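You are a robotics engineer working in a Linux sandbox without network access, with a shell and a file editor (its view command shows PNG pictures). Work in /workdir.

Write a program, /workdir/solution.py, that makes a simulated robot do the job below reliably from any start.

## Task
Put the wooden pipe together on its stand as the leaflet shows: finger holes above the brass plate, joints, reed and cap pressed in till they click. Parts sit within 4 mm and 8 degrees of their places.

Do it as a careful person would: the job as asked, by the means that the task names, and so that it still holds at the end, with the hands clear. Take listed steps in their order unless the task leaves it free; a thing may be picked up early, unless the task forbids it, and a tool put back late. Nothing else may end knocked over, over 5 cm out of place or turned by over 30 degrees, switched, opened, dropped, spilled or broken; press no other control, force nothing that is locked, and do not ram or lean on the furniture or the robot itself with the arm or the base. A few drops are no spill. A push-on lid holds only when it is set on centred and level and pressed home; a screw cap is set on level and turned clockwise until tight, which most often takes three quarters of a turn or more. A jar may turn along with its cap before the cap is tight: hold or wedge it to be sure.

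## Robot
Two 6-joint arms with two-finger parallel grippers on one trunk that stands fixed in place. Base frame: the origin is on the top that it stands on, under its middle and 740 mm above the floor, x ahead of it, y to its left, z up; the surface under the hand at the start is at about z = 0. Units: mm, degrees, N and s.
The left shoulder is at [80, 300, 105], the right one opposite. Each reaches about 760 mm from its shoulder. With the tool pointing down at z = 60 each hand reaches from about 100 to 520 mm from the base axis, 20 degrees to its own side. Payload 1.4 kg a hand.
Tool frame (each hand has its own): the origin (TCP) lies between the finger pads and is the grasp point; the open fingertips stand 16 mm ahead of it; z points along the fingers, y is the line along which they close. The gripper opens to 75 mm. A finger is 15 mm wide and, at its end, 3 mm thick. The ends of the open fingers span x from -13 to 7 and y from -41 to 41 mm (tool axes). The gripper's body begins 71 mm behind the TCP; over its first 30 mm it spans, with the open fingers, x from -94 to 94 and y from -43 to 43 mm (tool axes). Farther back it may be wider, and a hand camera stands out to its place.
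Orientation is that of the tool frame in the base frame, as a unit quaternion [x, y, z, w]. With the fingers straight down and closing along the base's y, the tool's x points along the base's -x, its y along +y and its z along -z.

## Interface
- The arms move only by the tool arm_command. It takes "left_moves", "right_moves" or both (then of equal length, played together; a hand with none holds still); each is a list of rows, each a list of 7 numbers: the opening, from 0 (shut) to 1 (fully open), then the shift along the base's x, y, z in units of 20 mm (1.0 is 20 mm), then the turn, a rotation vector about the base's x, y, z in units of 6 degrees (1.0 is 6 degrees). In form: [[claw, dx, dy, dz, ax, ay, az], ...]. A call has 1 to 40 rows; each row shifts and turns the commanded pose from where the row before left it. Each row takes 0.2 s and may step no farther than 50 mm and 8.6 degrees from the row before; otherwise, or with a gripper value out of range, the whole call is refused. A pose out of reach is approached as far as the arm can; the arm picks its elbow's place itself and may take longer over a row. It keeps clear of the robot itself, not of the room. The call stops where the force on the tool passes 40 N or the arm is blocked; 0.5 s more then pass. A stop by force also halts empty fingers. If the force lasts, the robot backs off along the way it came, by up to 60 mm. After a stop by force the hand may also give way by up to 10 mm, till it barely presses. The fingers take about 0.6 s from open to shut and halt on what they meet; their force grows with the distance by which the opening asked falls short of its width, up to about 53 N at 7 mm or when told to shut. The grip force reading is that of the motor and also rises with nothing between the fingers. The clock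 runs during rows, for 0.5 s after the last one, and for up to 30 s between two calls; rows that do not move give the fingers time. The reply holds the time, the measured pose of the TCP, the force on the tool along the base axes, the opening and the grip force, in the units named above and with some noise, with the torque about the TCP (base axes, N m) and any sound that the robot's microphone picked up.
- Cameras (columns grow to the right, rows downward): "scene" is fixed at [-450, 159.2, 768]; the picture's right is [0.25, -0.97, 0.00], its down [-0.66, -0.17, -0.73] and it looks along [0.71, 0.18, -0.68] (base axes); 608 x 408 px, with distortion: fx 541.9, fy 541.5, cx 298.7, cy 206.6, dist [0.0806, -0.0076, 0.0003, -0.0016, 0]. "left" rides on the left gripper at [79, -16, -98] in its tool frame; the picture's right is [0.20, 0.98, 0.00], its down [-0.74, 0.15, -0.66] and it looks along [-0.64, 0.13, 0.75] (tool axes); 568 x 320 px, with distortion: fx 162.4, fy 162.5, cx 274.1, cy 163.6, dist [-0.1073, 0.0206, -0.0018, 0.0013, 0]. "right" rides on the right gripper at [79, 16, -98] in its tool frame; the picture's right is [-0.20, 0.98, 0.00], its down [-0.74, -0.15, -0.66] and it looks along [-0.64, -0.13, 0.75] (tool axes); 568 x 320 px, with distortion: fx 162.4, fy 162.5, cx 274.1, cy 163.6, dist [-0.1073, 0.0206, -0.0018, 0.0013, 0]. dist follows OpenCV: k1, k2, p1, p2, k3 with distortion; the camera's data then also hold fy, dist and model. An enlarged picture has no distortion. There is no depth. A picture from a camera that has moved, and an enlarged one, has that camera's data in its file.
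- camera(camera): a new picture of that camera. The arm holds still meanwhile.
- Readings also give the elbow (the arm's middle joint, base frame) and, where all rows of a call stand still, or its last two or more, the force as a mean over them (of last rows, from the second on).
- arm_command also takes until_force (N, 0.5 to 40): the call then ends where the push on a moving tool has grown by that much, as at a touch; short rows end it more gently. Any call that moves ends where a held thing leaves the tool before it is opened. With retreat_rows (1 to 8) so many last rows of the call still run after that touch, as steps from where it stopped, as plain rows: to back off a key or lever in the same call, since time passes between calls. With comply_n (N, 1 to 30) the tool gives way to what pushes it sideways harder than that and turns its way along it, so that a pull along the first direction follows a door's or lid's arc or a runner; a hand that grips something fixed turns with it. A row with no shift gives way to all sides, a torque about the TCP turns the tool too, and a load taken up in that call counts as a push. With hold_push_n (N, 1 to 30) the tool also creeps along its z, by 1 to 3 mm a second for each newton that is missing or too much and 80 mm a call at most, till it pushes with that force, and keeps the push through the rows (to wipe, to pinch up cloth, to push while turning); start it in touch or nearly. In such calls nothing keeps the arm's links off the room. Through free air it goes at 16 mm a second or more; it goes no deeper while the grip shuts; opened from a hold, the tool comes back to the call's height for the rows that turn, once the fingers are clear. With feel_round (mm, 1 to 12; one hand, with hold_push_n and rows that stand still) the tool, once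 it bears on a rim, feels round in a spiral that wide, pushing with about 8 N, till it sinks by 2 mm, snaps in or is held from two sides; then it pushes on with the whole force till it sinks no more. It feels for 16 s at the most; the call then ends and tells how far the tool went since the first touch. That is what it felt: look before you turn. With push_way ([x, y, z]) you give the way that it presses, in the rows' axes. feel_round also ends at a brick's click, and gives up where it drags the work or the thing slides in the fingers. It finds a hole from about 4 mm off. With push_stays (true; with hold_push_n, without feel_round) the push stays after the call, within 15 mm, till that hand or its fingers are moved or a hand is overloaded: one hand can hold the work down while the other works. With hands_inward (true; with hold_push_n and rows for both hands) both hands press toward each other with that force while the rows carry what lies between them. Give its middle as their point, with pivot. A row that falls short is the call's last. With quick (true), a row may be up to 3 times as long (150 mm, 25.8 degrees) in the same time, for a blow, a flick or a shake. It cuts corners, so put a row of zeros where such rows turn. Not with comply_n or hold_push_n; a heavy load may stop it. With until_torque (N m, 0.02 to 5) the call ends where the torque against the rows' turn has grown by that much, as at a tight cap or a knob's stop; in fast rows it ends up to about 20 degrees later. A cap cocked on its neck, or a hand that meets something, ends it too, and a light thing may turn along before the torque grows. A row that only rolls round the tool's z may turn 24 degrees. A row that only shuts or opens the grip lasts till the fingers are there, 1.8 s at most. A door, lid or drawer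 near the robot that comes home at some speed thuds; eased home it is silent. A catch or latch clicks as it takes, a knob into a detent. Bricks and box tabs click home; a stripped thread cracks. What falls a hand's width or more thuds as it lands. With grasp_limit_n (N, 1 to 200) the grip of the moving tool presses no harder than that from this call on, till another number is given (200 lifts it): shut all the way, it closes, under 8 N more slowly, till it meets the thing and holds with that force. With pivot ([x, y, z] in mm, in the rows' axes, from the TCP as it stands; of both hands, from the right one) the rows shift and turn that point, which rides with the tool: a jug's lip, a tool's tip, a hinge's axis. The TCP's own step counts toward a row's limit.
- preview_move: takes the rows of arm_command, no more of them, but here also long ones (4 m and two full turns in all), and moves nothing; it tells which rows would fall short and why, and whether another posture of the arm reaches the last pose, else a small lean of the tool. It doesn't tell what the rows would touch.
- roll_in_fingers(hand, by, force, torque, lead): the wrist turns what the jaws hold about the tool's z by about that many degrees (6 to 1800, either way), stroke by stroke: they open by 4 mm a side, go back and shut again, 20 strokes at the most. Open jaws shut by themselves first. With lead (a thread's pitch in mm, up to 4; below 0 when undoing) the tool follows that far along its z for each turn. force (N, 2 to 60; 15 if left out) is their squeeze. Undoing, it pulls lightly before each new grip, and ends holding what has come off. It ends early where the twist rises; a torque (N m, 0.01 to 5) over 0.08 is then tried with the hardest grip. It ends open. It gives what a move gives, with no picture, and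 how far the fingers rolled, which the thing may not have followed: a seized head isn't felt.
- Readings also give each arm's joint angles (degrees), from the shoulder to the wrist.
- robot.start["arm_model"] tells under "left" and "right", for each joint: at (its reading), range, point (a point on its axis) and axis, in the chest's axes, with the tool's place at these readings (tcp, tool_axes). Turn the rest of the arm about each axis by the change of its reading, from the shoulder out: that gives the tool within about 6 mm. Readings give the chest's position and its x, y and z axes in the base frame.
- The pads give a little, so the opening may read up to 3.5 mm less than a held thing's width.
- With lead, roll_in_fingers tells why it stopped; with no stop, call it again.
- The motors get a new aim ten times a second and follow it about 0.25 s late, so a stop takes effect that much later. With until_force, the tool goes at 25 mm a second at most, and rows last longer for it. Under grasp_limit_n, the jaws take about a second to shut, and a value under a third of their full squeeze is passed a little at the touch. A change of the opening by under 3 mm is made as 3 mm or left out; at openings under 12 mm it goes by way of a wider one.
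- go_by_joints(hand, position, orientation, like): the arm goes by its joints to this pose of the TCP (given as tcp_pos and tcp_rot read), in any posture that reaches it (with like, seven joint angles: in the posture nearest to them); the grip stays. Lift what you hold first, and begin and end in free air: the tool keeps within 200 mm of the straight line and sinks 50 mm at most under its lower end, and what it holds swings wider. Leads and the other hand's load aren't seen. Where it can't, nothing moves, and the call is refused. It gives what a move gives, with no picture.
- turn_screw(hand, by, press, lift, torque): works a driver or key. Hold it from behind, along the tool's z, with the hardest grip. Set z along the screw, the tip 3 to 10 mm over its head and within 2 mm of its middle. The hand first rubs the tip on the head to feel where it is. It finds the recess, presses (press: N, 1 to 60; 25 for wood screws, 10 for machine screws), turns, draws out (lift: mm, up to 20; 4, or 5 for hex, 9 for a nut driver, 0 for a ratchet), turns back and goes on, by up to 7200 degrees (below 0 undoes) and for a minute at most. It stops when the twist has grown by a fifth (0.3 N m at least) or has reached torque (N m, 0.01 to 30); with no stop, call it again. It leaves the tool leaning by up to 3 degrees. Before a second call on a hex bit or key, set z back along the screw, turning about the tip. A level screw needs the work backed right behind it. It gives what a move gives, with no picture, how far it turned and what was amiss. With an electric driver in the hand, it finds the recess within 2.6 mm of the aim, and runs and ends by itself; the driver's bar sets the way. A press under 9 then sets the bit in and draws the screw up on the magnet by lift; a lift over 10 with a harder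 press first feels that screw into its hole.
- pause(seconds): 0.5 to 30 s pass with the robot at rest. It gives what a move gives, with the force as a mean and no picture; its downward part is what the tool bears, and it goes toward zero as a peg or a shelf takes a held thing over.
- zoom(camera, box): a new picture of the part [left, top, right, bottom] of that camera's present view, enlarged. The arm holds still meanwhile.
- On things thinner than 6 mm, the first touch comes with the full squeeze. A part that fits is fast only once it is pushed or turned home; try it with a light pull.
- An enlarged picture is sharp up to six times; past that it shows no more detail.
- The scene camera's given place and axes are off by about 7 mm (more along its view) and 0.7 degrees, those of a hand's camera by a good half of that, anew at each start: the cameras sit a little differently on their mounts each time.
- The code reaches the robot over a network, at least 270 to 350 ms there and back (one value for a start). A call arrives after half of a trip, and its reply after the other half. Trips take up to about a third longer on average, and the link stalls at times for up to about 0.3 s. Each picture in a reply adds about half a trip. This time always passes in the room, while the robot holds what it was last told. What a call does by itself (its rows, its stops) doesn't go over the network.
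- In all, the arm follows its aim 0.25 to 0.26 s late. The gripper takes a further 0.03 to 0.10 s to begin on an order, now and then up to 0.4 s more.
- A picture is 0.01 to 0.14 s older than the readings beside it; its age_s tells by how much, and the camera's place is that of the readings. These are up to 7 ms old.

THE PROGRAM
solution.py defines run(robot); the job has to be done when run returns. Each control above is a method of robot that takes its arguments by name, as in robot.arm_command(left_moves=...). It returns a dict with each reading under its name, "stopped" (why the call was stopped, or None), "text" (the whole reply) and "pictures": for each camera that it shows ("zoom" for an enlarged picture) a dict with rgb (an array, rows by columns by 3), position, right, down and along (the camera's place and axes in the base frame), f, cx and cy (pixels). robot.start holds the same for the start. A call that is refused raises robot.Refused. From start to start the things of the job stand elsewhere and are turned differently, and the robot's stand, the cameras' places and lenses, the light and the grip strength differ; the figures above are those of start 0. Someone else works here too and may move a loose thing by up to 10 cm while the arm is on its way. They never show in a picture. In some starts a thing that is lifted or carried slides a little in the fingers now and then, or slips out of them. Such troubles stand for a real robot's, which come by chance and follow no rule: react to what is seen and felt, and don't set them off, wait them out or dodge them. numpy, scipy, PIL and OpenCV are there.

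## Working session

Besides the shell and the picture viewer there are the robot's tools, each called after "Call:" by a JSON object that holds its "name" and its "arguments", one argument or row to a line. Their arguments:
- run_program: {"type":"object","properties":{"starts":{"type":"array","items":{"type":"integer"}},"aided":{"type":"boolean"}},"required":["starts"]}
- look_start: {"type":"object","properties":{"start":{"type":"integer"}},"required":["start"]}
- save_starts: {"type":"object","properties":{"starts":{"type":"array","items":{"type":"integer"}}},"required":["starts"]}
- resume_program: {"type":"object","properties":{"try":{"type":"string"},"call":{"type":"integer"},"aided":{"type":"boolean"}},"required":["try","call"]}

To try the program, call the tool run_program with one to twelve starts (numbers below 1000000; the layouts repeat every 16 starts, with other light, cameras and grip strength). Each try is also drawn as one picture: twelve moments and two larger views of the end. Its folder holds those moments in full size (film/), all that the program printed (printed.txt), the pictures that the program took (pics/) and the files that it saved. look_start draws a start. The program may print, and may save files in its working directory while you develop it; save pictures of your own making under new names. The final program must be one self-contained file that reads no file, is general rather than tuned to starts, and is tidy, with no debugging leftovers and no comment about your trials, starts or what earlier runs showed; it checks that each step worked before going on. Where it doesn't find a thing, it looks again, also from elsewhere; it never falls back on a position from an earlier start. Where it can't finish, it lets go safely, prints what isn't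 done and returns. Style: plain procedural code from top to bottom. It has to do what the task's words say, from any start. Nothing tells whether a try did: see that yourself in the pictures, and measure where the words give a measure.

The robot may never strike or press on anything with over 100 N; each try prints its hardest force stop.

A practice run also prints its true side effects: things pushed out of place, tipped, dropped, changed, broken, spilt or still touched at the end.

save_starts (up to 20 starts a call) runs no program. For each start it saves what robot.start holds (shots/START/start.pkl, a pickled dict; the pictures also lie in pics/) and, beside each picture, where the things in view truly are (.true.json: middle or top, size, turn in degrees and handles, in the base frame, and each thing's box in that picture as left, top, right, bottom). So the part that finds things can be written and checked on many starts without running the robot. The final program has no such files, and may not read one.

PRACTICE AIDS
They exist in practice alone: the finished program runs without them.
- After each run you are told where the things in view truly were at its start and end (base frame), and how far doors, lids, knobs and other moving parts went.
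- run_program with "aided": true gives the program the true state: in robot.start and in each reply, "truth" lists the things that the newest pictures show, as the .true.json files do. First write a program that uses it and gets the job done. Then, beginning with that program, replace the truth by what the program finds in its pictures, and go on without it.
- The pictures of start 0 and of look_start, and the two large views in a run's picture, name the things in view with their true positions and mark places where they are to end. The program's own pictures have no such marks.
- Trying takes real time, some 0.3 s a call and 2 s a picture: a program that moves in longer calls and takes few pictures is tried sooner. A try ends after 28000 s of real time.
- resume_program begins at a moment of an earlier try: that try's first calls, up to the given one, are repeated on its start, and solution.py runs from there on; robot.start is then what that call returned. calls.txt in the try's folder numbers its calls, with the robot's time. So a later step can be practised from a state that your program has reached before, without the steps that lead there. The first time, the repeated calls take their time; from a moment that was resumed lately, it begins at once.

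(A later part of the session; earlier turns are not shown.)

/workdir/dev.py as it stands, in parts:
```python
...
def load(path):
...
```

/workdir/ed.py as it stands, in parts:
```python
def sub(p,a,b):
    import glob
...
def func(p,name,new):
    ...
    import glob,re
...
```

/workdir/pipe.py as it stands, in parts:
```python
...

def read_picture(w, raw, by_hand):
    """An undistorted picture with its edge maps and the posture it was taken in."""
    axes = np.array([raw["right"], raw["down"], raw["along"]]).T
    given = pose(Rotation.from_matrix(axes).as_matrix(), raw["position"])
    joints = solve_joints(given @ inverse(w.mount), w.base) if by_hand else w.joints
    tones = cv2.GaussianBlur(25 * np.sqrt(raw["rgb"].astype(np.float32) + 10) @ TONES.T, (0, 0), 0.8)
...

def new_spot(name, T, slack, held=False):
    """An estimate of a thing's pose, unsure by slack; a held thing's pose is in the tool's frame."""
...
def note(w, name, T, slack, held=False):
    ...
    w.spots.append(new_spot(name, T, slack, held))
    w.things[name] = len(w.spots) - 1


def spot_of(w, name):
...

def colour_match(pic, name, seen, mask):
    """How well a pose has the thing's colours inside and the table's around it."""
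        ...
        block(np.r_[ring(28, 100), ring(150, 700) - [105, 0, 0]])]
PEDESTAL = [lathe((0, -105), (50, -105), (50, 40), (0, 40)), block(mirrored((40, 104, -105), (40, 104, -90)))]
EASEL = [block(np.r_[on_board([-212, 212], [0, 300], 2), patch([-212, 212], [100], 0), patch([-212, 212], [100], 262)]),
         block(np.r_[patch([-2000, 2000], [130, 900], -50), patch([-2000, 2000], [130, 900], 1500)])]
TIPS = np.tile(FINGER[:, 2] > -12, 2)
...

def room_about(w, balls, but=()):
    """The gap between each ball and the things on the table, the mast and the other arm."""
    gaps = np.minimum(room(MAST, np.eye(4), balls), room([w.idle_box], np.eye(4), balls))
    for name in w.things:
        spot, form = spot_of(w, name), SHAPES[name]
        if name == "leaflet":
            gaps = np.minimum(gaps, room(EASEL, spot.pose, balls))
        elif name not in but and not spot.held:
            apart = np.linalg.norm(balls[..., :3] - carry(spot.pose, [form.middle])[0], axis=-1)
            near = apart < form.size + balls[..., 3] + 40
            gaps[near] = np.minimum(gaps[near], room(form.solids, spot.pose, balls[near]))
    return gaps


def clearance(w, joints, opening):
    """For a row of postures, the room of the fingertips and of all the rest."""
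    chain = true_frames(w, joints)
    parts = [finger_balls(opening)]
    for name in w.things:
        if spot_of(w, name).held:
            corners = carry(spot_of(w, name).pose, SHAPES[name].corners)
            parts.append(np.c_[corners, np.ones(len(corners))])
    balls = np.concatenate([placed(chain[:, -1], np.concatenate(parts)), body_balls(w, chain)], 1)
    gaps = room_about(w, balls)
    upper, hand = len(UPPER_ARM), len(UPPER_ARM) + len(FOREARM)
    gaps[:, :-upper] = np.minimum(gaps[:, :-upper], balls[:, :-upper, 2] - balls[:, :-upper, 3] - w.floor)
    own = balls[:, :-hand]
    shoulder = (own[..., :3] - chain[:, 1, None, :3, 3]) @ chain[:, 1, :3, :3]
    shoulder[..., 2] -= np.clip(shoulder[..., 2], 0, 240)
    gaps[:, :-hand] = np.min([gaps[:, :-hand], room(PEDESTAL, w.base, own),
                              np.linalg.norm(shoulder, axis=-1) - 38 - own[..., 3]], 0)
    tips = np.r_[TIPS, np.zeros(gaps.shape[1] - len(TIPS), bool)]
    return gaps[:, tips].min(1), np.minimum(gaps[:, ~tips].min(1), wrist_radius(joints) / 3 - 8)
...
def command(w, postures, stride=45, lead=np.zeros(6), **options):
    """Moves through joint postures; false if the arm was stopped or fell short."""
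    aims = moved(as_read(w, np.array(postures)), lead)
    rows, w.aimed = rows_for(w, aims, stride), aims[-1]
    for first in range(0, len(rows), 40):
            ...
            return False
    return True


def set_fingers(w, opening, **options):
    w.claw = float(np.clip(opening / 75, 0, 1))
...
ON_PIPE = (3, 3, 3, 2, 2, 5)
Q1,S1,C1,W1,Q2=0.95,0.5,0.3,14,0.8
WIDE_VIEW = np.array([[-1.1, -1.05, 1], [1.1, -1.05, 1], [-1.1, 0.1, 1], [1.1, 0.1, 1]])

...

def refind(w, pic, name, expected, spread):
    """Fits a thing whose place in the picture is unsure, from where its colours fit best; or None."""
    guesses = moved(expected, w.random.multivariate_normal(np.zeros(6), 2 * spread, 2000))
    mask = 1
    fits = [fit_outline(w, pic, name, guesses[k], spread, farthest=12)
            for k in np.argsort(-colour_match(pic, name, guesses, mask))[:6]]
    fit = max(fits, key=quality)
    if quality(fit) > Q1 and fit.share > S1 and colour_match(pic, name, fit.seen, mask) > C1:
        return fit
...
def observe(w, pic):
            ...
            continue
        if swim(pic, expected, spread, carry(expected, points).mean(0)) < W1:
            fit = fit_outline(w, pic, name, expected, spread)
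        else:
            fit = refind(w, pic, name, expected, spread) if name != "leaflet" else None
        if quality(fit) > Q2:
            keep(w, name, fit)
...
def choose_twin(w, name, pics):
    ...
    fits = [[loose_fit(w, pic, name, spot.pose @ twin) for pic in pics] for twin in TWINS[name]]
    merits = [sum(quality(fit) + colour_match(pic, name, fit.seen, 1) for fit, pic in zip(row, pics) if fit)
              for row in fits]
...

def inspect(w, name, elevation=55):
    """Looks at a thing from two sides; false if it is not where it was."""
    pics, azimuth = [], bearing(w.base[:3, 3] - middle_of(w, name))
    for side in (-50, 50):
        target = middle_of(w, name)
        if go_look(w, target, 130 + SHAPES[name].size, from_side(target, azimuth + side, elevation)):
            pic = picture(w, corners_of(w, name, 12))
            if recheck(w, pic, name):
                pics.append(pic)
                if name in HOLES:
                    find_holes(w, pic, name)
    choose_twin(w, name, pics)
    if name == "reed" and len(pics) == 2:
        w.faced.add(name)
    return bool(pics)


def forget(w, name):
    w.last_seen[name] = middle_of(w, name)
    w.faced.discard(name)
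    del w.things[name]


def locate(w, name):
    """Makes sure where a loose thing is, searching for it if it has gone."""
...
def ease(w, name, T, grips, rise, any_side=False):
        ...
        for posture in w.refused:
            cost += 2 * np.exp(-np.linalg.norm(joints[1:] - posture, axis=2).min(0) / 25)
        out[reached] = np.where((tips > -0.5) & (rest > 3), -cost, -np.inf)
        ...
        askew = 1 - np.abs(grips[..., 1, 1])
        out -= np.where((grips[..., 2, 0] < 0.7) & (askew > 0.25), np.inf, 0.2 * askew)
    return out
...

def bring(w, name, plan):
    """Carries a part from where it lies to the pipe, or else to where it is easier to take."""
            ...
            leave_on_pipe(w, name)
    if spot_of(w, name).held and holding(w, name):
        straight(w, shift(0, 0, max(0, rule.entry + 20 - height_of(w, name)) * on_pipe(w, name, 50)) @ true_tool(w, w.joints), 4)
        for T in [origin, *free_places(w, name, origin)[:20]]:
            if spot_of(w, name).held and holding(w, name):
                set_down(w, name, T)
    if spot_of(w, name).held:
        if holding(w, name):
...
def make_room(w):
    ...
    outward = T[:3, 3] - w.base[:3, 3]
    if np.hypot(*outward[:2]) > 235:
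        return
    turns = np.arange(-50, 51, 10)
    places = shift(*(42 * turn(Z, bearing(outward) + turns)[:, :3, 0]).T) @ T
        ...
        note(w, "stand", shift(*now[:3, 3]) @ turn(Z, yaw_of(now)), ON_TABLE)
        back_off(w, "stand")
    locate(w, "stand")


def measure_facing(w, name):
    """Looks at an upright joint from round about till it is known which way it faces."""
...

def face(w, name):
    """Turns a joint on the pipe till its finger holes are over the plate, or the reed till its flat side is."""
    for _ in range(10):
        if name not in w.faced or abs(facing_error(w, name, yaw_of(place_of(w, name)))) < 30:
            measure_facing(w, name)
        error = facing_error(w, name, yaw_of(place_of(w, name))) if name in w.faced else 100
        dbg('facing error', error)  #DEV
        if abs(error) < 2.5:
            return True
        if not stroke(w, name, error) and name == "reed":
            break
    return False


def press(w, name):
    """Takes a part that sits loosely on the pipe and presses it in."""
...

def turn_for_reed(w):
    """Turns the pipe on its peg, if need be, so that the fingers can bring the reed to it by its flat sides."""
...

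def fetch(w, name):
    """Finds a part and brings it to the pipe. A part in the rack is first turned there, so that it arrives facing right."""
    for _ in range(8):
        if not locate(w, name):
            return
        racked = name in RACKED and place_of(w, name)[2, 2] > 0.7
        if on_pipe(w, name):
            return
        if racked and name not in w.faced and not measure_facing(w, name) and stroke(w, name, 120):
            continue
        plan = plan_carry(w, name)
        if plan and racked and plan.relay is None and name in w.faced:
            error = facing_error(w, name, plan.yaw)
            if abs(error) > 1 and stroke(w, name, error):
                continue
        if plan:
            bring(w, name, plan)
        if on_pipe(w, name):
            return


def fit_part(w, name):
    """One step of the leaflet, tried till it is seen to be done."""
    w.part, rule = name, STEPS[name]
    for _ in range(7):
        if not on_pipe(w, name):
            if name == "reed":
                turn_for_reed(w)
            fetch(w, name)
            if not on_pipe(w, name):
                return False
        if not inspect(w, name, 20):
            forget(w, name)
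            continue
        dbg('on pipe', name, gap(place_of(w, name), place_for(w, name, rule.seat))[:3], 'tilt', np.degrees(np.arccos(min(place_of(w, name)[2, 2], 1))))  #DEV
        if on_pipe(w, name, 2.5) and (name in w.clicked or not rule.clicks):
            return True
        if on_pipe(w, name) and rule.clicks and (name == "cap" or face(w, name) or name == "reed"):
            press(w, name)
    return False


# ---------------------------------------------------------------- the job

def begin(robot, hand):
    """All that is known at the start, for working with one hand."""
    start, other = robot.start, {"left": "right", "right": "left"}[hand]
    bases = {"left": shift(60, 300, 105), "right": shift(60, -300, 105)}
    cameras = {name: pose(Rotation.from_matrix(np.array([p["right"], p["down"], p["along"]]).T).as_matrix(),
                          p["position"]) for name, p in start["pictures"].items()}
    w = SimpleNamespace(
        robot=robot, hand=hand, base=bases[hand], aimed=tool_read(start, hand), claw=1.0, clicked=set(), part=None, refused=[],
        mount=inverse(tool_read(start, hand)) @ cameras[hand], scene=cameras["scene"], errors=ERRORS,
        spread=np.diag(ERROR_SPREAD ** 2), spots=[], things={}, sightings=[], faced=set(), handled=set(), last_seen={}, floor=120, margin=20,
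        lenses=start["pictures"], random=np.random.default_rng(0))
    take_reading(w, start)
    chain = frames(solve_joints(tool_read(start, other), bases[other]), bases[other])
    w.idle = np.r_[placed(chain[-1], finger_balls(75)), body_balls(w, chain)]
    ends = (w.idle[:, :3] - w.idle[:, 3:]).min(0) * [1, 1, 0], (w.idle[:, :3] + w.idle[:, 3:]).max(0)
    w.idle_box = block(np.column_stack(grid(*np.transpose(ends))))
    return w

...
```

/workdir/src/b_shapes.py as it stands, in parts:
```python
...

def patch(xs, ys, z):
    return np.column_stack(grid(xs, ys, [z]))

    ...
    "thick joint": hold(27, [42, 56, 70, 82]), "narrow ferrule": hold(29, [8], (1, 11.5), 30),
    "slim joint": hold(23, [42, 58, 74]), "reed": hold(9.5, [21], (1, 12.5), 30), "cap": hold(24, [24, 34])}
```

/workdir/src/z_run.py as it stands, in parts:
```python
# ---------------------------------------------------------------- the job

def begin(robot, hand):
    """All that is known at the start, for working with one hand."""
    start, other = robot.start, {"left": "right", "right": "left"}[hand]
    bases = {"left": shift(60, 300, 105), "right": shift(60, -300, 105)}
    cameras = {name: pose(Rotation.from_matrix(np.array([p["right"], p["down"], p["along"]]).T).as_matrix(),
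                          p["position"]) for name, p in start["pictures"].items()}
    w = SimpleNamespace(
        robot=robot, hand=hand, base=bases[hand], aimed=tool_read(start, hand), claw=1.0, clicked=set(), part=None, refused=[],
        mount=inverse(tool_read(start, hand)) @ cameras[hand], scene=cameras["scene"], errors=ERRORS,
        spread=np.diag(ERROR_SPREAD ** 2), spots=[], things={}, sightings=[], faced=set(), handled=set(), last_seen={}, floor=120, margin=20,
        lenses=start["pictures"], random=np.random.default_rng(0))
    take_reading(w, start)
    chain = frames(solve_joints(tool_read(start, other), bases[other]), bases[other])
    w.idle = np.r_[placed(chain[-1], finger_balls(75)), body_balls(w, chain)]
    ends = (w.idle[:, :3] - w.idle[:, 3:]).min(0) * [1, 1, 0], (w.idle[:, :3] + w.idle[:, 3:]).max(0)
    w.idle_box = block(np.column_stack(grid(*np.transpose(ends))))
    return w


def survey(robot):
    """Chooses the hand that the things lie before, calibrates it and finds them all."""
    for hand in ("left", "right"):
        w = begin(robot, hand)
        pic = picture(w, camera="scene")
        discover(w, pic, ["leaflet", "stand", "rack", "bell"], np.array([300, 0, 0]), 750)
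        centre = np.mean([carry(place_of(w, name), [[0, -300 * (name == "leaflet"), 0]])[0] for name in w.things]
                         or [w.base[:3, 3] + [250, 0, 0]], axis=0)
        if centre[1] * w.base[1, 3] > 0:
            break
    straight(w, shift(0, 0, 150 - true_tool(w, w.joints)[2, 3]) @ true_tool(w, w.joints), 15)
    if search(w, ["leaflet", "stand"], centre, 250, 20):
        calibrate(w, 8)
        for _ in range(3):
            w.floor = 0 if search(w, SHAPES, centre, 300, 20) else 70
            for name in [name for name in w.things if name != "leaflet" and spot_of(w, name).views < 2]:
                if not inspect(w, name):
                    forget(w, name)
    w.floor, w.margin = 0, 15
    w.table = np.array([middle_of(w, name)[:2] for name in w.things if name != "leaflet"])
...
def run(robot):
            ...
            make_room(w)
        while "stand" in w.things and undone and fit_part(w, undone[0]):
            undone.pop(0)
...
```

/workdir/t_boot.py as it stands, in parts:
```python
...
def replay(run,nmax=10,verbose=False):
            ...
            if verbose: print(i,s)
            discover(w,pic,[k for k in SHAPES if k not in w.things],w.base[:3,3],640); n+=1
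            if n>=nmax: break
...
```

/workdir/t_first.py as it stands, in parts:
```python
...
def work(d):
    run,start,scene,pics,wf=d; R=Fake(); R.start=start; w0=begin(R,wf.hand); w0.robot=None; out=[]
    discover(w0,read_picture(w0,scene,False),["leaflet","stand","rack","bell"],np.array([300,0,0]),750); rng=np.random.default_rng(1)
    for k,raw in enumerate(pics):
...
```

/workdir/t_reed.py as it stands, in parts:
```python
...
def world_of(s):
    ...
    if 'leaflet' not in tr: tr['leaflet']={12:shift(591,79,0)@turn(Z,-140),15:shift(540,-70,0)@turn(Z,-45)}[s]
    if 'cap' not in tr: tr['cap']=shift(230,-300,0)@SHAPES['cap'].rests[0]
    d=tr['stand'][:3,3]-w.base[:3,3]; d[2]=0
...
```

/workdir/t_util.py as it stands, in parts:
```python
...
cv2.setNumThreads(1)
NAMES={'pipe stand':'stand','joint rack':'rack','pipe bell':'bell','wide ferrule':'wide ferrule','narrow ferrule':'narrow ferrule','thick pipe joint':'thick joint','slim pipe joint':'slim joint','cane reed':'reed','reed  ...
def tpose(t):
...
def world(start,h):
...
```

```bash
cd /workdir && cp -r src tmp/src_013 && python3 - <<'E'
from ed import *
# ---- shapes
sub('b_','''    "slim joint": hold(23, [42, 58, 74]), "reed": hold(9.5, [21], (1, 12.5), 30), "cap": hold(24, [24, 34])}''',
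'''    "slim joint": hold(23, [42, 58, 74], (-2, 7)), "reed": hold(9.5, [21], (1, 12.5), 30),
    "cap": hold(24, [24, 34], (-2, 8))}''')
# ---- estimate
sub('f_','''    w.things[name] = len(w.spots) - 1
''','''    w.things[name] = len(w.spots) - 1
    w.lost.pop(name, None)
''')
# ---- paths
sub('h_','''PEDESTAL = [lathe((0, -105), (50, -105), (50, 40), (0, 40)), block(mirrored((40, 104, -105), (40, 104, -90)))]
EASEL = [block(np.r_[on_board([-212, 212], [0, 300], 2), patch([-212, 212], [100], 0), patch([-212, 212], [100], 262)]),
         block(np.r_[patch([-2000, 2000], [130, 900], -50), patch([-2000, 2000], [130, 900], 1500)])]''',
'''PEDESTAL = [lathe((0, -105), (45, -105), (45, 40), (0, 40)), block(mirrored((40, 105, -105), (40, 105, -47)))]
EASEL = [block(np.r_[on_board([-212, 212], [0, 300], 2), patch([-212, 212], [100], [0, 262])]),
         block(patch([-2000, 2000], [130, 900], [-50, 1500]))]  # and the wall behind it''')
sub('b_','''def patch(xs, ys, z):
    return np.column_stack(grid(xs, ys, [z]))''','''def patch(xs, ys, zs):
    return np.column_stack(grid(xs, ys, zs))''')
func('h_','room_about','''
def room_about(w, balls, but=()):
    """The gap between each ball and the things on the table, the mast and the other arm."""
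    gaps = np.minimum(room(MAST, np.eye(4), balls), room([w.idle_box], np.eye(4), balls))
    standing = {name: place_of(w, name) for name in w.things if not spot_of(w, name).held}
    for name, T in {**w.lost, **standing}.items():
        form = SHAPES[name]
        if name == "leaflet":
            gaps = np.minimum(gaps, room(EASEL, T, balls))
        elif name not in but:
            near = np.linalg.norm(balls[..., :3] - carry(T, [form.middle])[0], axis=-1) < form.size + balls[..., 3] + 40
            gaps[near] = np.minimum(gaps[near], room(form.solids, T, balls[near]))
    return gaps


def room_from_arm(w, chain, balls):
    """The gap between each ball and the arm's own pedestal and upper arm."""
    at = (balls[..., :3] - chain[:, 1, None, :3, 3]) @ chain[:, 1, :3, :3]
    at[..., 2] -= np.clip(at[..., 2], 0, 240)
    return np.minimum(room(PEDESTAL, w.base, balls), np.linalg.norm(at, axis=-1) - 42 - balls[..., 3])
''')
func('h_','clearance','''
def clearance(w, joints, opening):
    """For a row of postures, the room of the fingertips and of all the rest."""
    chain, read = true_frames(w, joints), frames(joints, w.base)
    parts = [finger_balls(opening)]
    for name in w.things:
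        if spot_of(w, name).held:
            corners = carry(spot_of(w, name).pose, SHAPES[name].corners)
            parts.append(np.c_[corners, np.ones(len(corners))])
    balls = np.concatenate([placed(chain[:, -1], np.concatenate(parts)), body_balls(w, chain)], 1)
    gaps = room_about(w, balls)
    upper, hand = len(UPPER_ARM), len(UPPER_ARM) + len(FOREARM)
    gaps[:, :-upper] = np.minimum(gaps[:, :-upper], balls[:, :-upper, 2] - balls[:, :-upper, 3] - w.floor)
    own = np.minimum(room_from_arm(w, chain, balls[:, :-hand]).min(1) + 8,
                     2 * room_from_arm(w, read, placed(read[:, -1], np.r_[parts[0], GRIPPER])).min(1))
    tips = np.r_[TIPS, np.zeros(gaps.shape[1] - len(TIPS), bool)]
    return gaps[:, tips].min(1), np.min([gaps[:, ~tips].min(1), own, wrist_radius(joints) / 3 - 8], 0)
''')
# ---- moves
sub('i_','''    aims = moved(as_read(w, np.array(postures)), lead)
''','''    if not np.isfinite(postures).all():
        return False
    aims = moved(as_read(w, np.array(postures)), lead)
''')
# ---- looking
sub('j_','''Q1,S1,C1,W1,Q2=0.95,0.5,0.3,14,0.8
''','')
func('j_','refind','''
def refind(w, pic, name, expected, spread):
    """Fits a thing whose place in the picture is unsure, from where its colours fit best; or None."""
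    guesses = moved(expected, w.random.multivariate_normal(np.zeros(6), 2 * spread, 2000))
    best = np.argsort(-colour_match(pic, name, guesses))[:6]
    fit = max((fit_outline(w, pic, name, guess, spread, farthest=12) for guess in guesses[best]), key=quality)
    return fit if quality(fit) > 1 and fit.share > 0.5 and colour_match(pic, name, fit.seen) > 0.3 else None
''')
sub('g_','def colour_match(pic, name, seen, mask):','def colour_match(pic, name, seen, mask=1):')
sub('k_','colour_match(pic, name, fit.seen, 1)','colour_match(pic, name, fit.seen)')
sub('j_','''mean(0)) < W1:''','''mean(0)) < 14:''')
sub('j_','''if name != "leaflet" else None
        if quality(fit) > Q2:''','''if name not in ("leaflet", "rack") else None
        if quality(fit) > 0.8:''')
func('j_','discover','''
def discover(w, pic, names):
    """Notes those of the named things that are found in a picture. What was handled may have fallen over."""
    for name in sorted(set(names) - set(w.things), key=lambda name: -SHAPES[name].size):
        rests = SHAPES[name].rests if name in w.handled else SHAPES[name].rests[:1]
        if name in RACKED and name not in w.handled:
            fit = "rack" in w.things and seek(w, pic, name, middle_of(w, "rack"), 70, rests)
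        elif pic.by_hand:
            fit = seek(w, pic, name, w.base[:3, 3], 640, rests)
        else:
            fit = seek(w, pic, name, np.array([300, 0, 0]), 750, rests)
        if fit: dbg('seek', name, fit.merit, fit.score, fit.grain, fit.colour, fit.share, fit.pose)  #DEV
        if fit and fit.merit > (1.15 if name in RACKED else 1.3) and fit.colour > 0.2:
            note(w, name, fit.pose, ON_TABLE)
            keep(w, name, fit)
            adjust(w)
''')
func('j_','search','''
def search(w, names, centre, width, views):
    """Looks over the table, most of all within width of centre, till the named things are found."""
    cells = patch(*(np.arange(c - 620, c + 621, 40) for c in w.base[:2, 3]), 0)
    distance = np.linalg.norm(cells[:, :2] - w.base[:2, 3], axis=1)
    clear = room_about(w, np.c_[cells, np.zeros(len(cells))], SHAPES) > 0
    cells = cells[(distance < 620) & (distance > 70) & clear]
    need = 1 / (1 + (np.linalg.norm(cells[:, :2] - centre[:2], axis=1) / width) ** 4)
    nearby = np.linalg.norm(cells[:, None] - cells, axis=2) < 110
    for _ in range(views):
        missing = set(names) - set(w.things)
        if not missing:
            break
        k = np.argmax(nearby @ need)
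        target = middle_of(w, "rack") if "rack" in w.things and missing <= set(RACKED) - w.handled else cells[k]
        need[nearby[k]] *= 0.7
        if go_look(w, target, 280, from_side(target, w.random.uniform(0, 360), 75)):
            pic = picture(w)
            observe(w, pic)
            discover(w, pic, missing)
            at = carry(inverse(camera_of(w, pic.joints)), cells)
            shown = within(pic, pixels(pic, at), 15) * sample(free_pixels(w, pic, None), pixels(pic, at))
            need *= 1 - 0.85 * shown * (np.linalg.norm(at, axis=1) < 430)
    return set(names) <= set(w.things)
''')
func('j_','calibrate','''
def calibrate(w):
    """Looks at the stand from postures that tell most about the arm; false if it keeps showing elsewhere than expected."""
    pics = []
    for _ in range(12):
        if len(pics) < 8 and go_look(w, middle_of(w, "stand"), 260, news(w, "stand")):
            pic = picture(w)
            if "stand" in observe(w, pic):
                pics.append(pic)
            discover(w, pic, SHAPES)
    choose_twin(w, "stand", pics)
    return len(pics) > 5
''')
# ---- close
func('k_','inspect','''
def inspect(w, name, elevation=55):
    """Looks at a thing from two sides; false if it is not where it was."""
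    pics, there, azimuth = [], False, bearing(w.base[:3, 3] - middle_of(w, name))
    for side in (-50, 50, 0):
        target = middle_of(w, name)
        if len(pics) < 2 and go_look(w, target, 130 + SHAPES[name].size, from_side(target, azimuth + side, elevation)):
            pic = picture(w, corners_of(w, name, 12))
            there = recheck(w, pic, name)
            if there:
                pics.append(pic)
                if name in HOLES and name not in w.faced:
                    find_holes(w, pic, name)
    choose_twin(w, name, pics)
    if name == "reed" and len(pics) == 2:
        w.faced.add(name)
    return there
''')
func('k_','forget','''
def forget(w, name):
    """A thing is not where it should be. Till it is found the arm keeps off that place, or the table under the hand."""
    w.lost[name] = shift(0, 0, -middle_of(w, name)[2] * spot_of(w, name).held) @ place_of(w, name)
    w.faced.discard(name)
    del w.things[name]
''')
func('k_','locate','')
# ---- grasp
sub('l_','np.linalg.norm(joints[1:] - posture, axis=2)','np.linalg.norm(joints - posture, axis=2)')
sub('l_','(askew > 0.25), np.inf, 0.2 * askew)','(askew > 0.16), np.inf, askew)')
sub('l_','''            return True
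    back_off(w, name)
    return False''','''            return True
    w.refused.append(joints_for(w, tool))
    back_off(w, name)
    return False''')
# ---- fit
func('m_','measure_facing','''
def measure_facing(w, names):
    """Looks at upright joints from round about, till it is sure which way their finger holes face."""
    target = np.mean([middle_of(w, name) for name in names], axis=0)
    near, yaws = bearing(w.base[:3, 3] - target), {name: [] for name in names}
    for view, side in enumerate((0, 100, -100, 50)):
        unsure = [name for name, found in yaws.items()
                  if (np.abs(wrap(np.diff(found))) > 2.5).all() and (found or view < 2 or name not in w.faced)]
        if not unsure:
            break
        azimuth = yaw_of(place_of(w, unsure[-1])) - 90 + side / 5 if unsure[-1] in w.faced else near + side
        if go_look(w, target, 140 + 30 * len(names), from_side(target, azimuth, 20)):
            for name in unsure:
                for camera in (w.hand, "scene"):
                    pic = picture(w, corners_of(w, name, 8), camera)
                    if recheck(w, pic, name) and find_holes(w, pic, name):
                        yaws[name].append(yaw_of(place_of(w, name)))
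    for name, found in yaws.items():
        if found:
            spin_estimate(w, name, np.median(wrap(np.array(found) - found[-1])))
    dbg('yaws', *[np.array(found) for found in yaws.values()], 'stand', yaw_of(place_of(w, "stand")))  #DEV
''')
func('m_','face','''
def face(w, name):
    """Turns a joint on the pipe till its finger holes are over the plate, or the reed till its flat side is."""
    for _ in range(10 if name in HOLES else 3):
        if name in HOLES:
            measure_facing(w, sorted({"thick joint", name}, reverse=True))
        error = facing_error(w, name, yaw_of(place_of(w, name))) if name in w.faced else 100
        dbg('facing error', error)  #DEV
        if abs(error) < (2 if name in HOLES else 4):
            return True
        stroke(w, name, error)
        if name == "reed":
            inspect(w, name, 20)
    return False
''')
func('m_','press','''
def take_in_place(w, name):
    """Takes a part on the pipe so that the hand can press it down."""
    T, grips = place_of(w, name), grasps(name, AZIMUTHS).reshape(-1, 4, 4)
    merit = ease(w, name, T, grips, 0) + strength(w, T @ grips)
    dbg('in place', merit.max(), 'tilt', np.degrees(np.arccos(-grips[merit.argmax(), 2, 2])))  #DEV
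    return np.isfinite(merit.max()) and take(w, name, grips[merit.argmax()])
''')
func('m_','on_pipe','''
def on_pipe(w, name, play=None):
    """Whether a part is thought to be upright on the pipe, no more than play above its seat."""
    if name not in STEPS or name not in w.things or STEPS[name].on not in w.things:
        return False
    T, play = place_of(w, name), play or (25 if STEPS[name].clicks else 3)
    miss = gap(T, place_for(w, name, STEPS[name].seat))
    return np.linalg.norm(miss[:2]) < 8 and -4 < miss[2] < play and T[2, 2] > 0.95


def locate(w, name):
    """Makes sure where a loose thing is, and searches for it if it has gone."""
    for attempt in range(4):
        centre = w.lost[name][:3, 3] if name in w.lost else np.mean(w.table, axis=0)
        if name not in w.things and name in w.handled & set(STEPS):
            seat = place_for(w, name, STEPS[name].seat + 4 * STEPS[name].clicks)
            if np.linalg.norm(centre[:2] - seat[:2, 3]) < 30:  # it may have dropped into its place
                note(w, name, seat, ON_PIPE)
                if inspect(w, name, 20) and on_pipe(w, name):
                    return True
                forget(w, name)
        if name not in w.things and name in RACKED:
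            locate(w, "rack")
        if name not in w.things and not search(w, SHAPES, centre, 120 * (1 + attempt), 14):
            w.handled.add(name)
        if name in w.things:
            if inspect(w, name):
                return True
            forget(w, name)
    return False
''')
func('m_','turn_for_reed','''
def turn_aside(w, least, most):
    """Turns the pipe on its peg, if need be, till its finger holes face about that many degrees away from the arm."""
    T = place_of(w, "thick joint")
    angle = wrap(yaw_of(T) - 90 - bearing(w.base[:3, 3] - T[:3, 3]))
    excess = np.copysign(np.clip(abs(angle), least, most), angle) - angle
    if abs(excess) > 20:
        stroke(w, "thick joint", excess)
''')
func('m_','fetch','''
def fetch(w, name):
    """Finds a part and brings it to the pipe. A part in the rack is first turned there, so that it arrives facing right."""
    for _ in range(10):
        if not locate(w, name) or on_pipe(w, name):
            return
        racked = name in RACKED and place_of(w, name)[2, 2] > 0.7
        if racked and name in HOLES:
            measure_facing(w, [name])
        if racked and name not in w.faced and stroke(w, name, 120):
            continue
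        plan = plan_carry(w, name)
        if plan and racked and plan.relay is None and name in w.faced:
            error = facing_error(w, name, plan.yaw)
            if abs(error) > 1 and stroke(w, name, error):
                continue
        if plan:
            bring(w, name, plan)
        if on_pipe(w, name):
            return
        if name == "bell":
            locate(w, "stand")
''')
func('m_','fit_part','''
def fit_part(w, name):
    """One step of the leaflet, tried till it is seen to be done."""
    w.part, clicks = name, STEPS[name].clicks
    if name in RACKED:  # the slim joint's holes have to show, and the fingers need the reed's flat sides
        turn_aside(w, 60 if name == "reed" else 0, 120 if name == "reed" else 110)
    for _ in range(7):
        if not on_pipe(w, name):
            fetch(w, name)
            if not on_pipe(w, name):
                return False
        if not inspect(w, name, 20):
            if name not in w.clicked:
                forget(w, name)
            continue
        dbg('on pipe', name, gap(place_of(w, name), place_for(w, name, STEPS[name].seat))[:3], 'tilt', np.degrees(np.arccos(min(place_of(w, name)[2, 2], 1))))  #DEV
        if on_pipe(w, name, 6 if clicks else 3) and (name in w.clicked or not clicks):
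            return "thick joint" not in w.clicked or not clicks or face(w, "thick joint")
        w.clicked.discard(name)
        if clicks and on_pipe(w, name) and (name == "cap" or face(w, name) or name == "reed") and take_in_place(w, name):
            press_home(w, name)
            leave_on_pipe(w, name)
    return False


def lean_of(w):
    return (middle_of(w, "cap") - middle_of(w, "stand")) * [1, 1, 0]


def straighten(w):
    """The joints have some play: moves the top of the pipe till it is seen to stand over the peg."""
    inspect(w, "stand")
    for tolerance in (1.8, 2.2, 2.6, 3, 3.4):
        seen = inspect(w, "cap", 20)
        dbg('lean', lean_of(w))  #DEV
        if seen and np.linalg.norm(lean_of(w)) < tolerance:
            return True
        if seen and take_in_place(w, "cap"):
            reach(w, shift(*-lean_of(w)) @ true_tool(w, w.joints), 2, 0.4)
            dbg('straightened', lean_of(w), w.force)  #DEV
            leave_on_pipe(w, "cap")
    return False
''')
sub('m_','''    if spot_of(w, name).held:
        if holding(w, name):
            raise RuntimeError("There is no clear way to put the " + name + " down.")
        print("The", name, "slipped out of the fingers.")
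        forget(w, name)
''','''    if spot_of(w, name).held and holding(w, name):
        let_go(w, name)
    if spot_of(w, name).held:
        print("The", name, "slipped out of the fingers.")
        forget(w, name)
''')
sub('m_','''def bring(w, name, plan):''','''def let_go(w, name):
    """Lets the held part down where it is, till it rests on something, and opens the fingers."""
    lower(w, shift(0, 0, -corners_of(w, name)[:, 2].min()) @ true_tool(w, w.joints))
    note(w, name, place_of(w, name), ON_PIPE)
    back_off(w, name)


def bring(w, name, plan):''')
open('src/z_run.py','w').write('''# ---------------------------------------------------------------- the job

def begin(robot, hand):
    """All that is known at the start, for working with one hand."""
    start, other = robot.start, {"left": "right", "right": "left"}[hand]
    bases = {"left": shift(60, 300, 105), "right": shift(60, -300, 105)}
    w = SimpleNamespace(
        robot=robot, hand=hand, base=bases[hand], aimed=tool_read(start, hand), claw=1.0, lenses=start["pictures"],
        mount=inverse(tool_read(start, hand)) @ given_pose(start["pictures"][hand]),
        scene=given_pose(start["pictures"]["scene"]), random=np.random.default_rng(0),
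        part=None, clicked=set(), handled=set(), refused=[], floor=120, margin=20)
    take_reading(w, start)
    clear_estimate(w)
    chain = frames(solve_joints(tool_read(start, other), bases[other]), bases[other])
    w.idle = np.r_[placed(chain[-1], finger_balls(75)), body_balls(w, chain)]
    ends = (w.idle[:, :3] - w.idle[:, 3:]).min(0) * [1, 1, 0], (w.idle[:, :3] + w.idle[:, 3:]).max(0)
    w.idle_box = block(patch(*np.transpose(ends)))
    return w


def overview(w):
    """Finds the large things in the scene's picture, and gives the middle of the work place."""
    discover(w, picture(w, camera="scene"), ["leaflet", "stand", "rack", "bell"])
    places = [carry(place_of(w, name), [[0, -300 * (name == "leaflet"), 0]])[0] for name in w.things]
    return np.mean(places or [w.base[:3, 3] + [250, 0, 0]], axis=0)


def survey(w, centre):
    """Calibrates the arm and finds all things, from high above them at first; false if that fails."""
    straight(w, shift(0, 0, 150 - true_tool(w, w.joints)[2, 3]) @ true_tool(w, w.joints), 15)
    for _ in range(4):
        if search(w, ["leaflet", "stand"], centre, 250, 20) and calibrate(w):
            break
        clear_estimate(w)
        centre = overview(w)
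    else:
        return False
    for _ in range(3):
        w.floor = 0 if search(w, SHAPES, centre, 300, 20) else 70
        for name in [name for name in w.things if name != "leaflet" and spot_of(w, name).views < 2]:
            if not inspect(w, name):
                forget(w, name)
                del w.lost[name]
    w.floor, w.margin = 0, 15
    w.table = np.array([middle_of(w, name)[:2] for name in w.things if name != "leaflet"])
    return True


def step_back(w):
    """Lets go of what the hand may still hold, and takes the hand well away from everything."""
    for name in [name for name in w.things if spot_of(w, name).held]:
        let_go(w, name)
    if "stand" in w.things:
        w.margin, target = 50, middle_of(w, "stand") + 100 * UP
        go_look(w, target, 330, from_side(target, bearing(w.base[:3, 3] - target), 45))


def run(robot):
    for hand in ("left", "right"):
        w = begin(robot, hand)
        centre = overview(w)
        if centre[1] * w.base[1, 3] > 0:  # the things lie before this hand
            break
    undone = list(STEPS)
    try:
        if survey(w, centre) and make_room(w):
            while undone and fit_part(w, undone[0]):
                undone.pop(0)
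            if not undone and not straighten(w):
                undone.append("setting the pipe straight")
    except robot.Refused as refusal:
        print("The robot refused a move:", refusal)
        w.aimed = w.read
    step_back(w)
    print("Not done: " + ", ".join(undone) + "." if undone else "The pipe is together.")
    return w  #DEV
''')
sub('e_','''def read_picture(w, raw, by_hand):
    """An undistorted picture with its edge maps and the posture it was taken in."""
    axes = np.array([raw["right"], raw["down"], raw["along"]]).T
    given = pose(Rotation.from_matrix(axes).as_matrix(), raw["position"])
    joints = solve_joints(given @ inverse(w.mount), w.base) if by_hand else w.joints''','''def given_pose(raw):
    axes = np.array([raw["right"], raw["down"], raw["along"]]).T
    return pose(Rotation.from_matrix(axes).as_matrix(), raw["position"])


def read_picture(w, raw, by_hand):
    """An undistorted picture with its edge maps and the posture it was taken in."""
    joints = solve_joints(given_pose(raw) @ inverse(w.mount), w.base) if by_hand else w.joints''')
sub('f_','''def new_spot(''','''def clear_estimate(w):
    """things names each known thing's spot; faced holds those of which it is known which way they face."""
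    w.errors, w.spread = ERRORS, np.diag(ERROR_SPREAD ** 2)
    w.things, w.spots, w.sightings, w.lost, w.faced = {}, [], [], {}, set()


def new_spot(''')
sub('m_','''    if np.hypot(*outward[:2]) > 235:
        return
''','''    if np.hypot(*outward[:2]) > 235:
        return True
''')
sub('m_','''        back_off(w, "stand")
    locate(w, "stand")
''','''        back_off(w, "stand")
    return locate(w, "stand")
''')
E
python3 t_base.py && export OMP_NUM_THREADS=1 && sed -i 's/,\["leaflet","stand","rack","bell"\],np.array(\[300,0,0\]),750)/,["leaflet","stand","rack","bell"])/; s/if k not in w.things\],w.base\[:3,3\],640)/if k not in w.things])/' t_first.py t_boot.py && sed -i 's/spots=\[\],things={},sightings=\[\],opening=75/spots=[],things={},lost={},sightings=[],opening=75/' t_util.py && python3 t_first.py && python3 t_plan.py
```

```text
leaflet kept 0 wrong 0
stand kept 192 wrong 18
rack kept 73 wrong 12
bell kept 82 wrong 3
264 cases; wrong 18 empty 60 t 0.24
0 bell:-3.14/t15/r0 wide:-0.94/t15/r0 thic:-3.96/t90/r0 narr:-1.47/t30/r0 slim:-3.91/t37/r0 a-42 reed:-4.83/t45/r0 cap :-2.47/t90/r0
1 bell:-3.26/t22/r0 wide:-0.89/t30/r0 thic:-1.52/t90/r0 narr:-inf/t0/r0 relay -3.31 narr:-1.23/t30/r0 slim:-2.73/t45/r0 a-51 reed:-3.61/t45/r0 cap :-2.85/t75/r0
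2 bell:-3.06/t52/r0 wide:-1.14/t37/r0 thic:-2.16/t60/r0 narr:-1.17/t30/r0 slim:-2.76/t45/r0 a-78 reed:-4.03/t52/r0 cap :-4.40/t75/r180
3 bell:-3.14/t15/r0 wide:-1.07/t15/r0 thic:-2.26/t67/r0 narr:-inf/t0/r0 relay -3.31 narr:-1.54/t30/r0 slim:-2.61/t52/r0 a50 reed:-4.98/t52/r0 cap :-3.93/t67/r0
4 bell:-3.25/t22/r0 wide:-0.84/t22/r0 thic:-2.53/t67/r180 narr:-1.26/t30/r0 slim:-3.91/t30/r0 a85 reed:-5.40/t45/r0 cap :-2.83/t90/r0
5 bell:-3.12/t15/r0 wide:-1.13/t22/r0 thic:-3.09/t67/r180 narr:-1.58/t30/r0 slim:-2.10/t60/r0 a-31 reed:-4.50/t52/r0 cap :-inf/t0/r0 relay -3.88 cap :-2.88/t67/r0
6 bell:-3.24/t22/r0 wide:-1.31/t15/r0 thic:-1.79/t90/r0 narr:-inf/t0/r0 relay -2.22 narr:-1.18/t30/r0 slim:-2.33/t60/r0 a52 reed:-3.15/t45/r0 cap :-2.71/t75/r0
7 bell:-3.09/t15/r0 wide:-0.84/t15/r0 thic:-1.94/t60/r0 narr:-1.11/t30/r0 slim:-2.19/t67/r0 a81 reed:-3.20/t52/r0 cap :-2.53/t90/r0
8 bell:-3.12/t15/r0 wide:-1.04/t15/r0 thic:-2.25/t75/r0 narr:-1.27/t30/r0 slim:-1.60/t60/r0 a-15 reed:-3.82/t52/r0 cap :-inf/t0/r0 relay -3.67 cap :-2.66/t75/r0
9 bell:-3.11/t15/r0 wide:-1.52/t7/r0 thic:-1.99/t67/r0 narr:-1.46/t30/r0 slim:-2.19/t60/r0 a37 reed:-3.89/t52/r0 cap :-inf/t0/r0 relay -inf 
10 bell:-3.16/t15/r0 wide:-0.95/t15/r0 thic:-inf/t0/r0 relay -3.40 thic:-1.60/t75/r0 narr:-1.45/t30/r0 slim:-1.83/t52/r0 a-40 reed:-3.01/t52/r0 cap :-2.52/t60/r0
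11 bell:-3.11/t15/r0 wide:-0.88/t15/r0 thic:-4.04/t52/r180 narr:-2.20/t22/r0 slim:-1.08/t60/r0 a53 reed:-4.34/t45/r0 cap :-inf/t0/r0 relay -3.70 cap :-2.71/t82/r0
12 bell:-3.20/t52/r0 wide:-0.98/t15/r0 thic:-1.63/t67/r0 narr:-1.36/t30/r0 slim:-1.79/t60/r0 a6 reed:-3.01/t45/r0 cap :-3.95/t97/r0
13 bell:-3.13/t15/r0 wide:-0.96/t15/r0 thic:-3.46/t82/r0 narr:-2.23/t22/r0 slim:-1.37/t60/r0 a19 reed:-4.81/t45/r0 cap :-4.81/t82/r0
14 bell:-3.33/t15/r0 wide:-0.92/t15/r0 thic:-2.17/t75/r0 narr:-inf/t0/r0 relay -3.04 narr:-1.45/t30/r0 slim:-2.46/t60/r0 a-55 reed:-3.41/t52/r0 cap :-2.83/t90/r0
15 bell:-3.09/t15/r0 wide:-0.94/t15/r0 thic:-inf/t0/r0 relay -3.35 thic:-1.62/t67/r0 narr:-4.00/t30/r180 slim:-1.65/t60/r0 a-3 reed:-2.92/t45/r0 cap :-2.41/t82/r0
20.678402423858643
```

View /workdir/tmp/m.png

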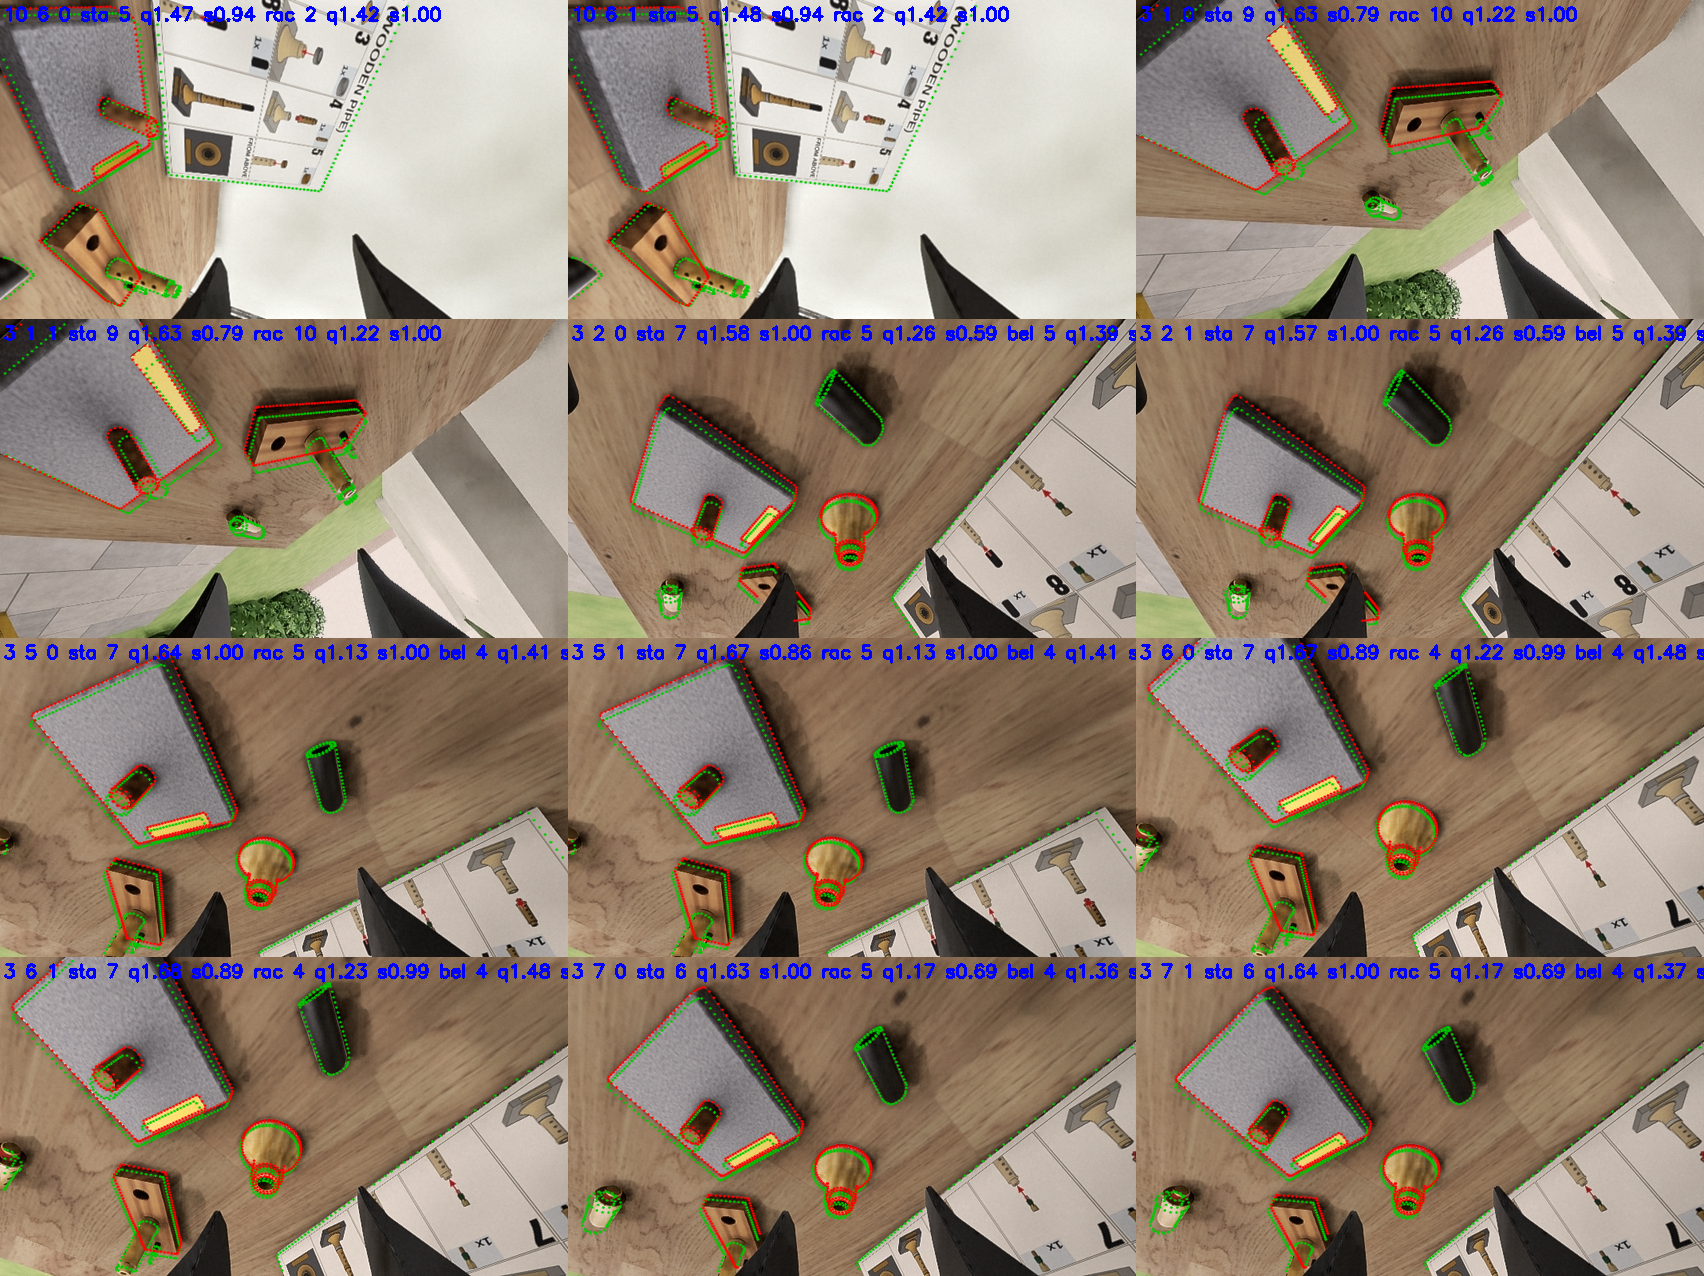

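```bash
cd /workdir && export OMP_NUM_THREADS=1 && python3 - <<'E'
from ed import *
sub('j_','''mean(0)) < 14:''','''mean(0)) < (35 if name == "leaflet" else 14):''')
E
python3 t_base.py; python3 t_first.py; python3 - <<'E'
from t_util import *
it=pickle.load(open('runs/013_start9/log.pkl','rb'))
for n,a,r,t in it:
    c=[x for x in r.get('truth') or [] if x['name']=='reed cap']
    if c: print(c[0]); break
s=open('t_reed.py').read()
s=s.replace("tr['cap']=shift(230,-300,0)@SHAPES['cap'].rests[0]","tr['cap']=tpose(%r)"%{k:c[0][k] for k in('name','centre','size','yaw','tilt')})
open('t_reed.py','w').write(s)
E
python3 t_plan.py | grep -E "^(9|5|8|11) "
```

```text
leaflet kept 112 wrong 10
stand kept 192 wrong 18
rack kept 79 wrong 12
bell kept 85 wrong 3
264 cases; wrong 25 empty 60 t 0.30
{'name': 'reed cap', 'centre': [19.0, -128.0, 12.0], 'size': [24.0, 24.0, 53.0], 'yaw': -39.0, 'tilt': 90, 'foot_top_z': [0.0, 24.0]}
5 bell:-3.12/t15/r0 wide:-1.13/t22/r0 thic:-3.09/t67/r180 narr:-1.58/t30/r0 slim:-2.10/t60/r0 a-31 reed:-4.50/t52/r0 cap :-inf/t0/r0 relay -3.88 cap :-2.88/t67/r0
8 bell:-3.12/t15/r0 wide:-1.04/t15/r0 thic:-2.25/t75/r0 narr:-1.27/t30/r0 slim:-1.60/t60/r0 a-15 reed:-3.82/t52/r0 cap :-inf/t0/r0 relay -3.67 cap :-2.66/t75/r0
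9 bell:-3.11/t15/r0 wide:-1.52/t7/r0 thic:-1.99/t67/r0 narr:-1.46/t30/r0 slim:-2.19/t60/r0 a37 reed:-3.89/t52/r0 cap :-inf/t0/r0 relay -4.60 cap :-2.55/t60/r0
11 bell:-3.11/t15/r0 wide:-0.88/t15/r0 thic:-4.04/t52/r180 narr:-2.20/t22/r0 slim:-1.08/t60/r0 a53 reed:-4.34/t45/r0 cap :-inf/t0/r0 relay -3.70 cap :-2.71/t82/r0
```

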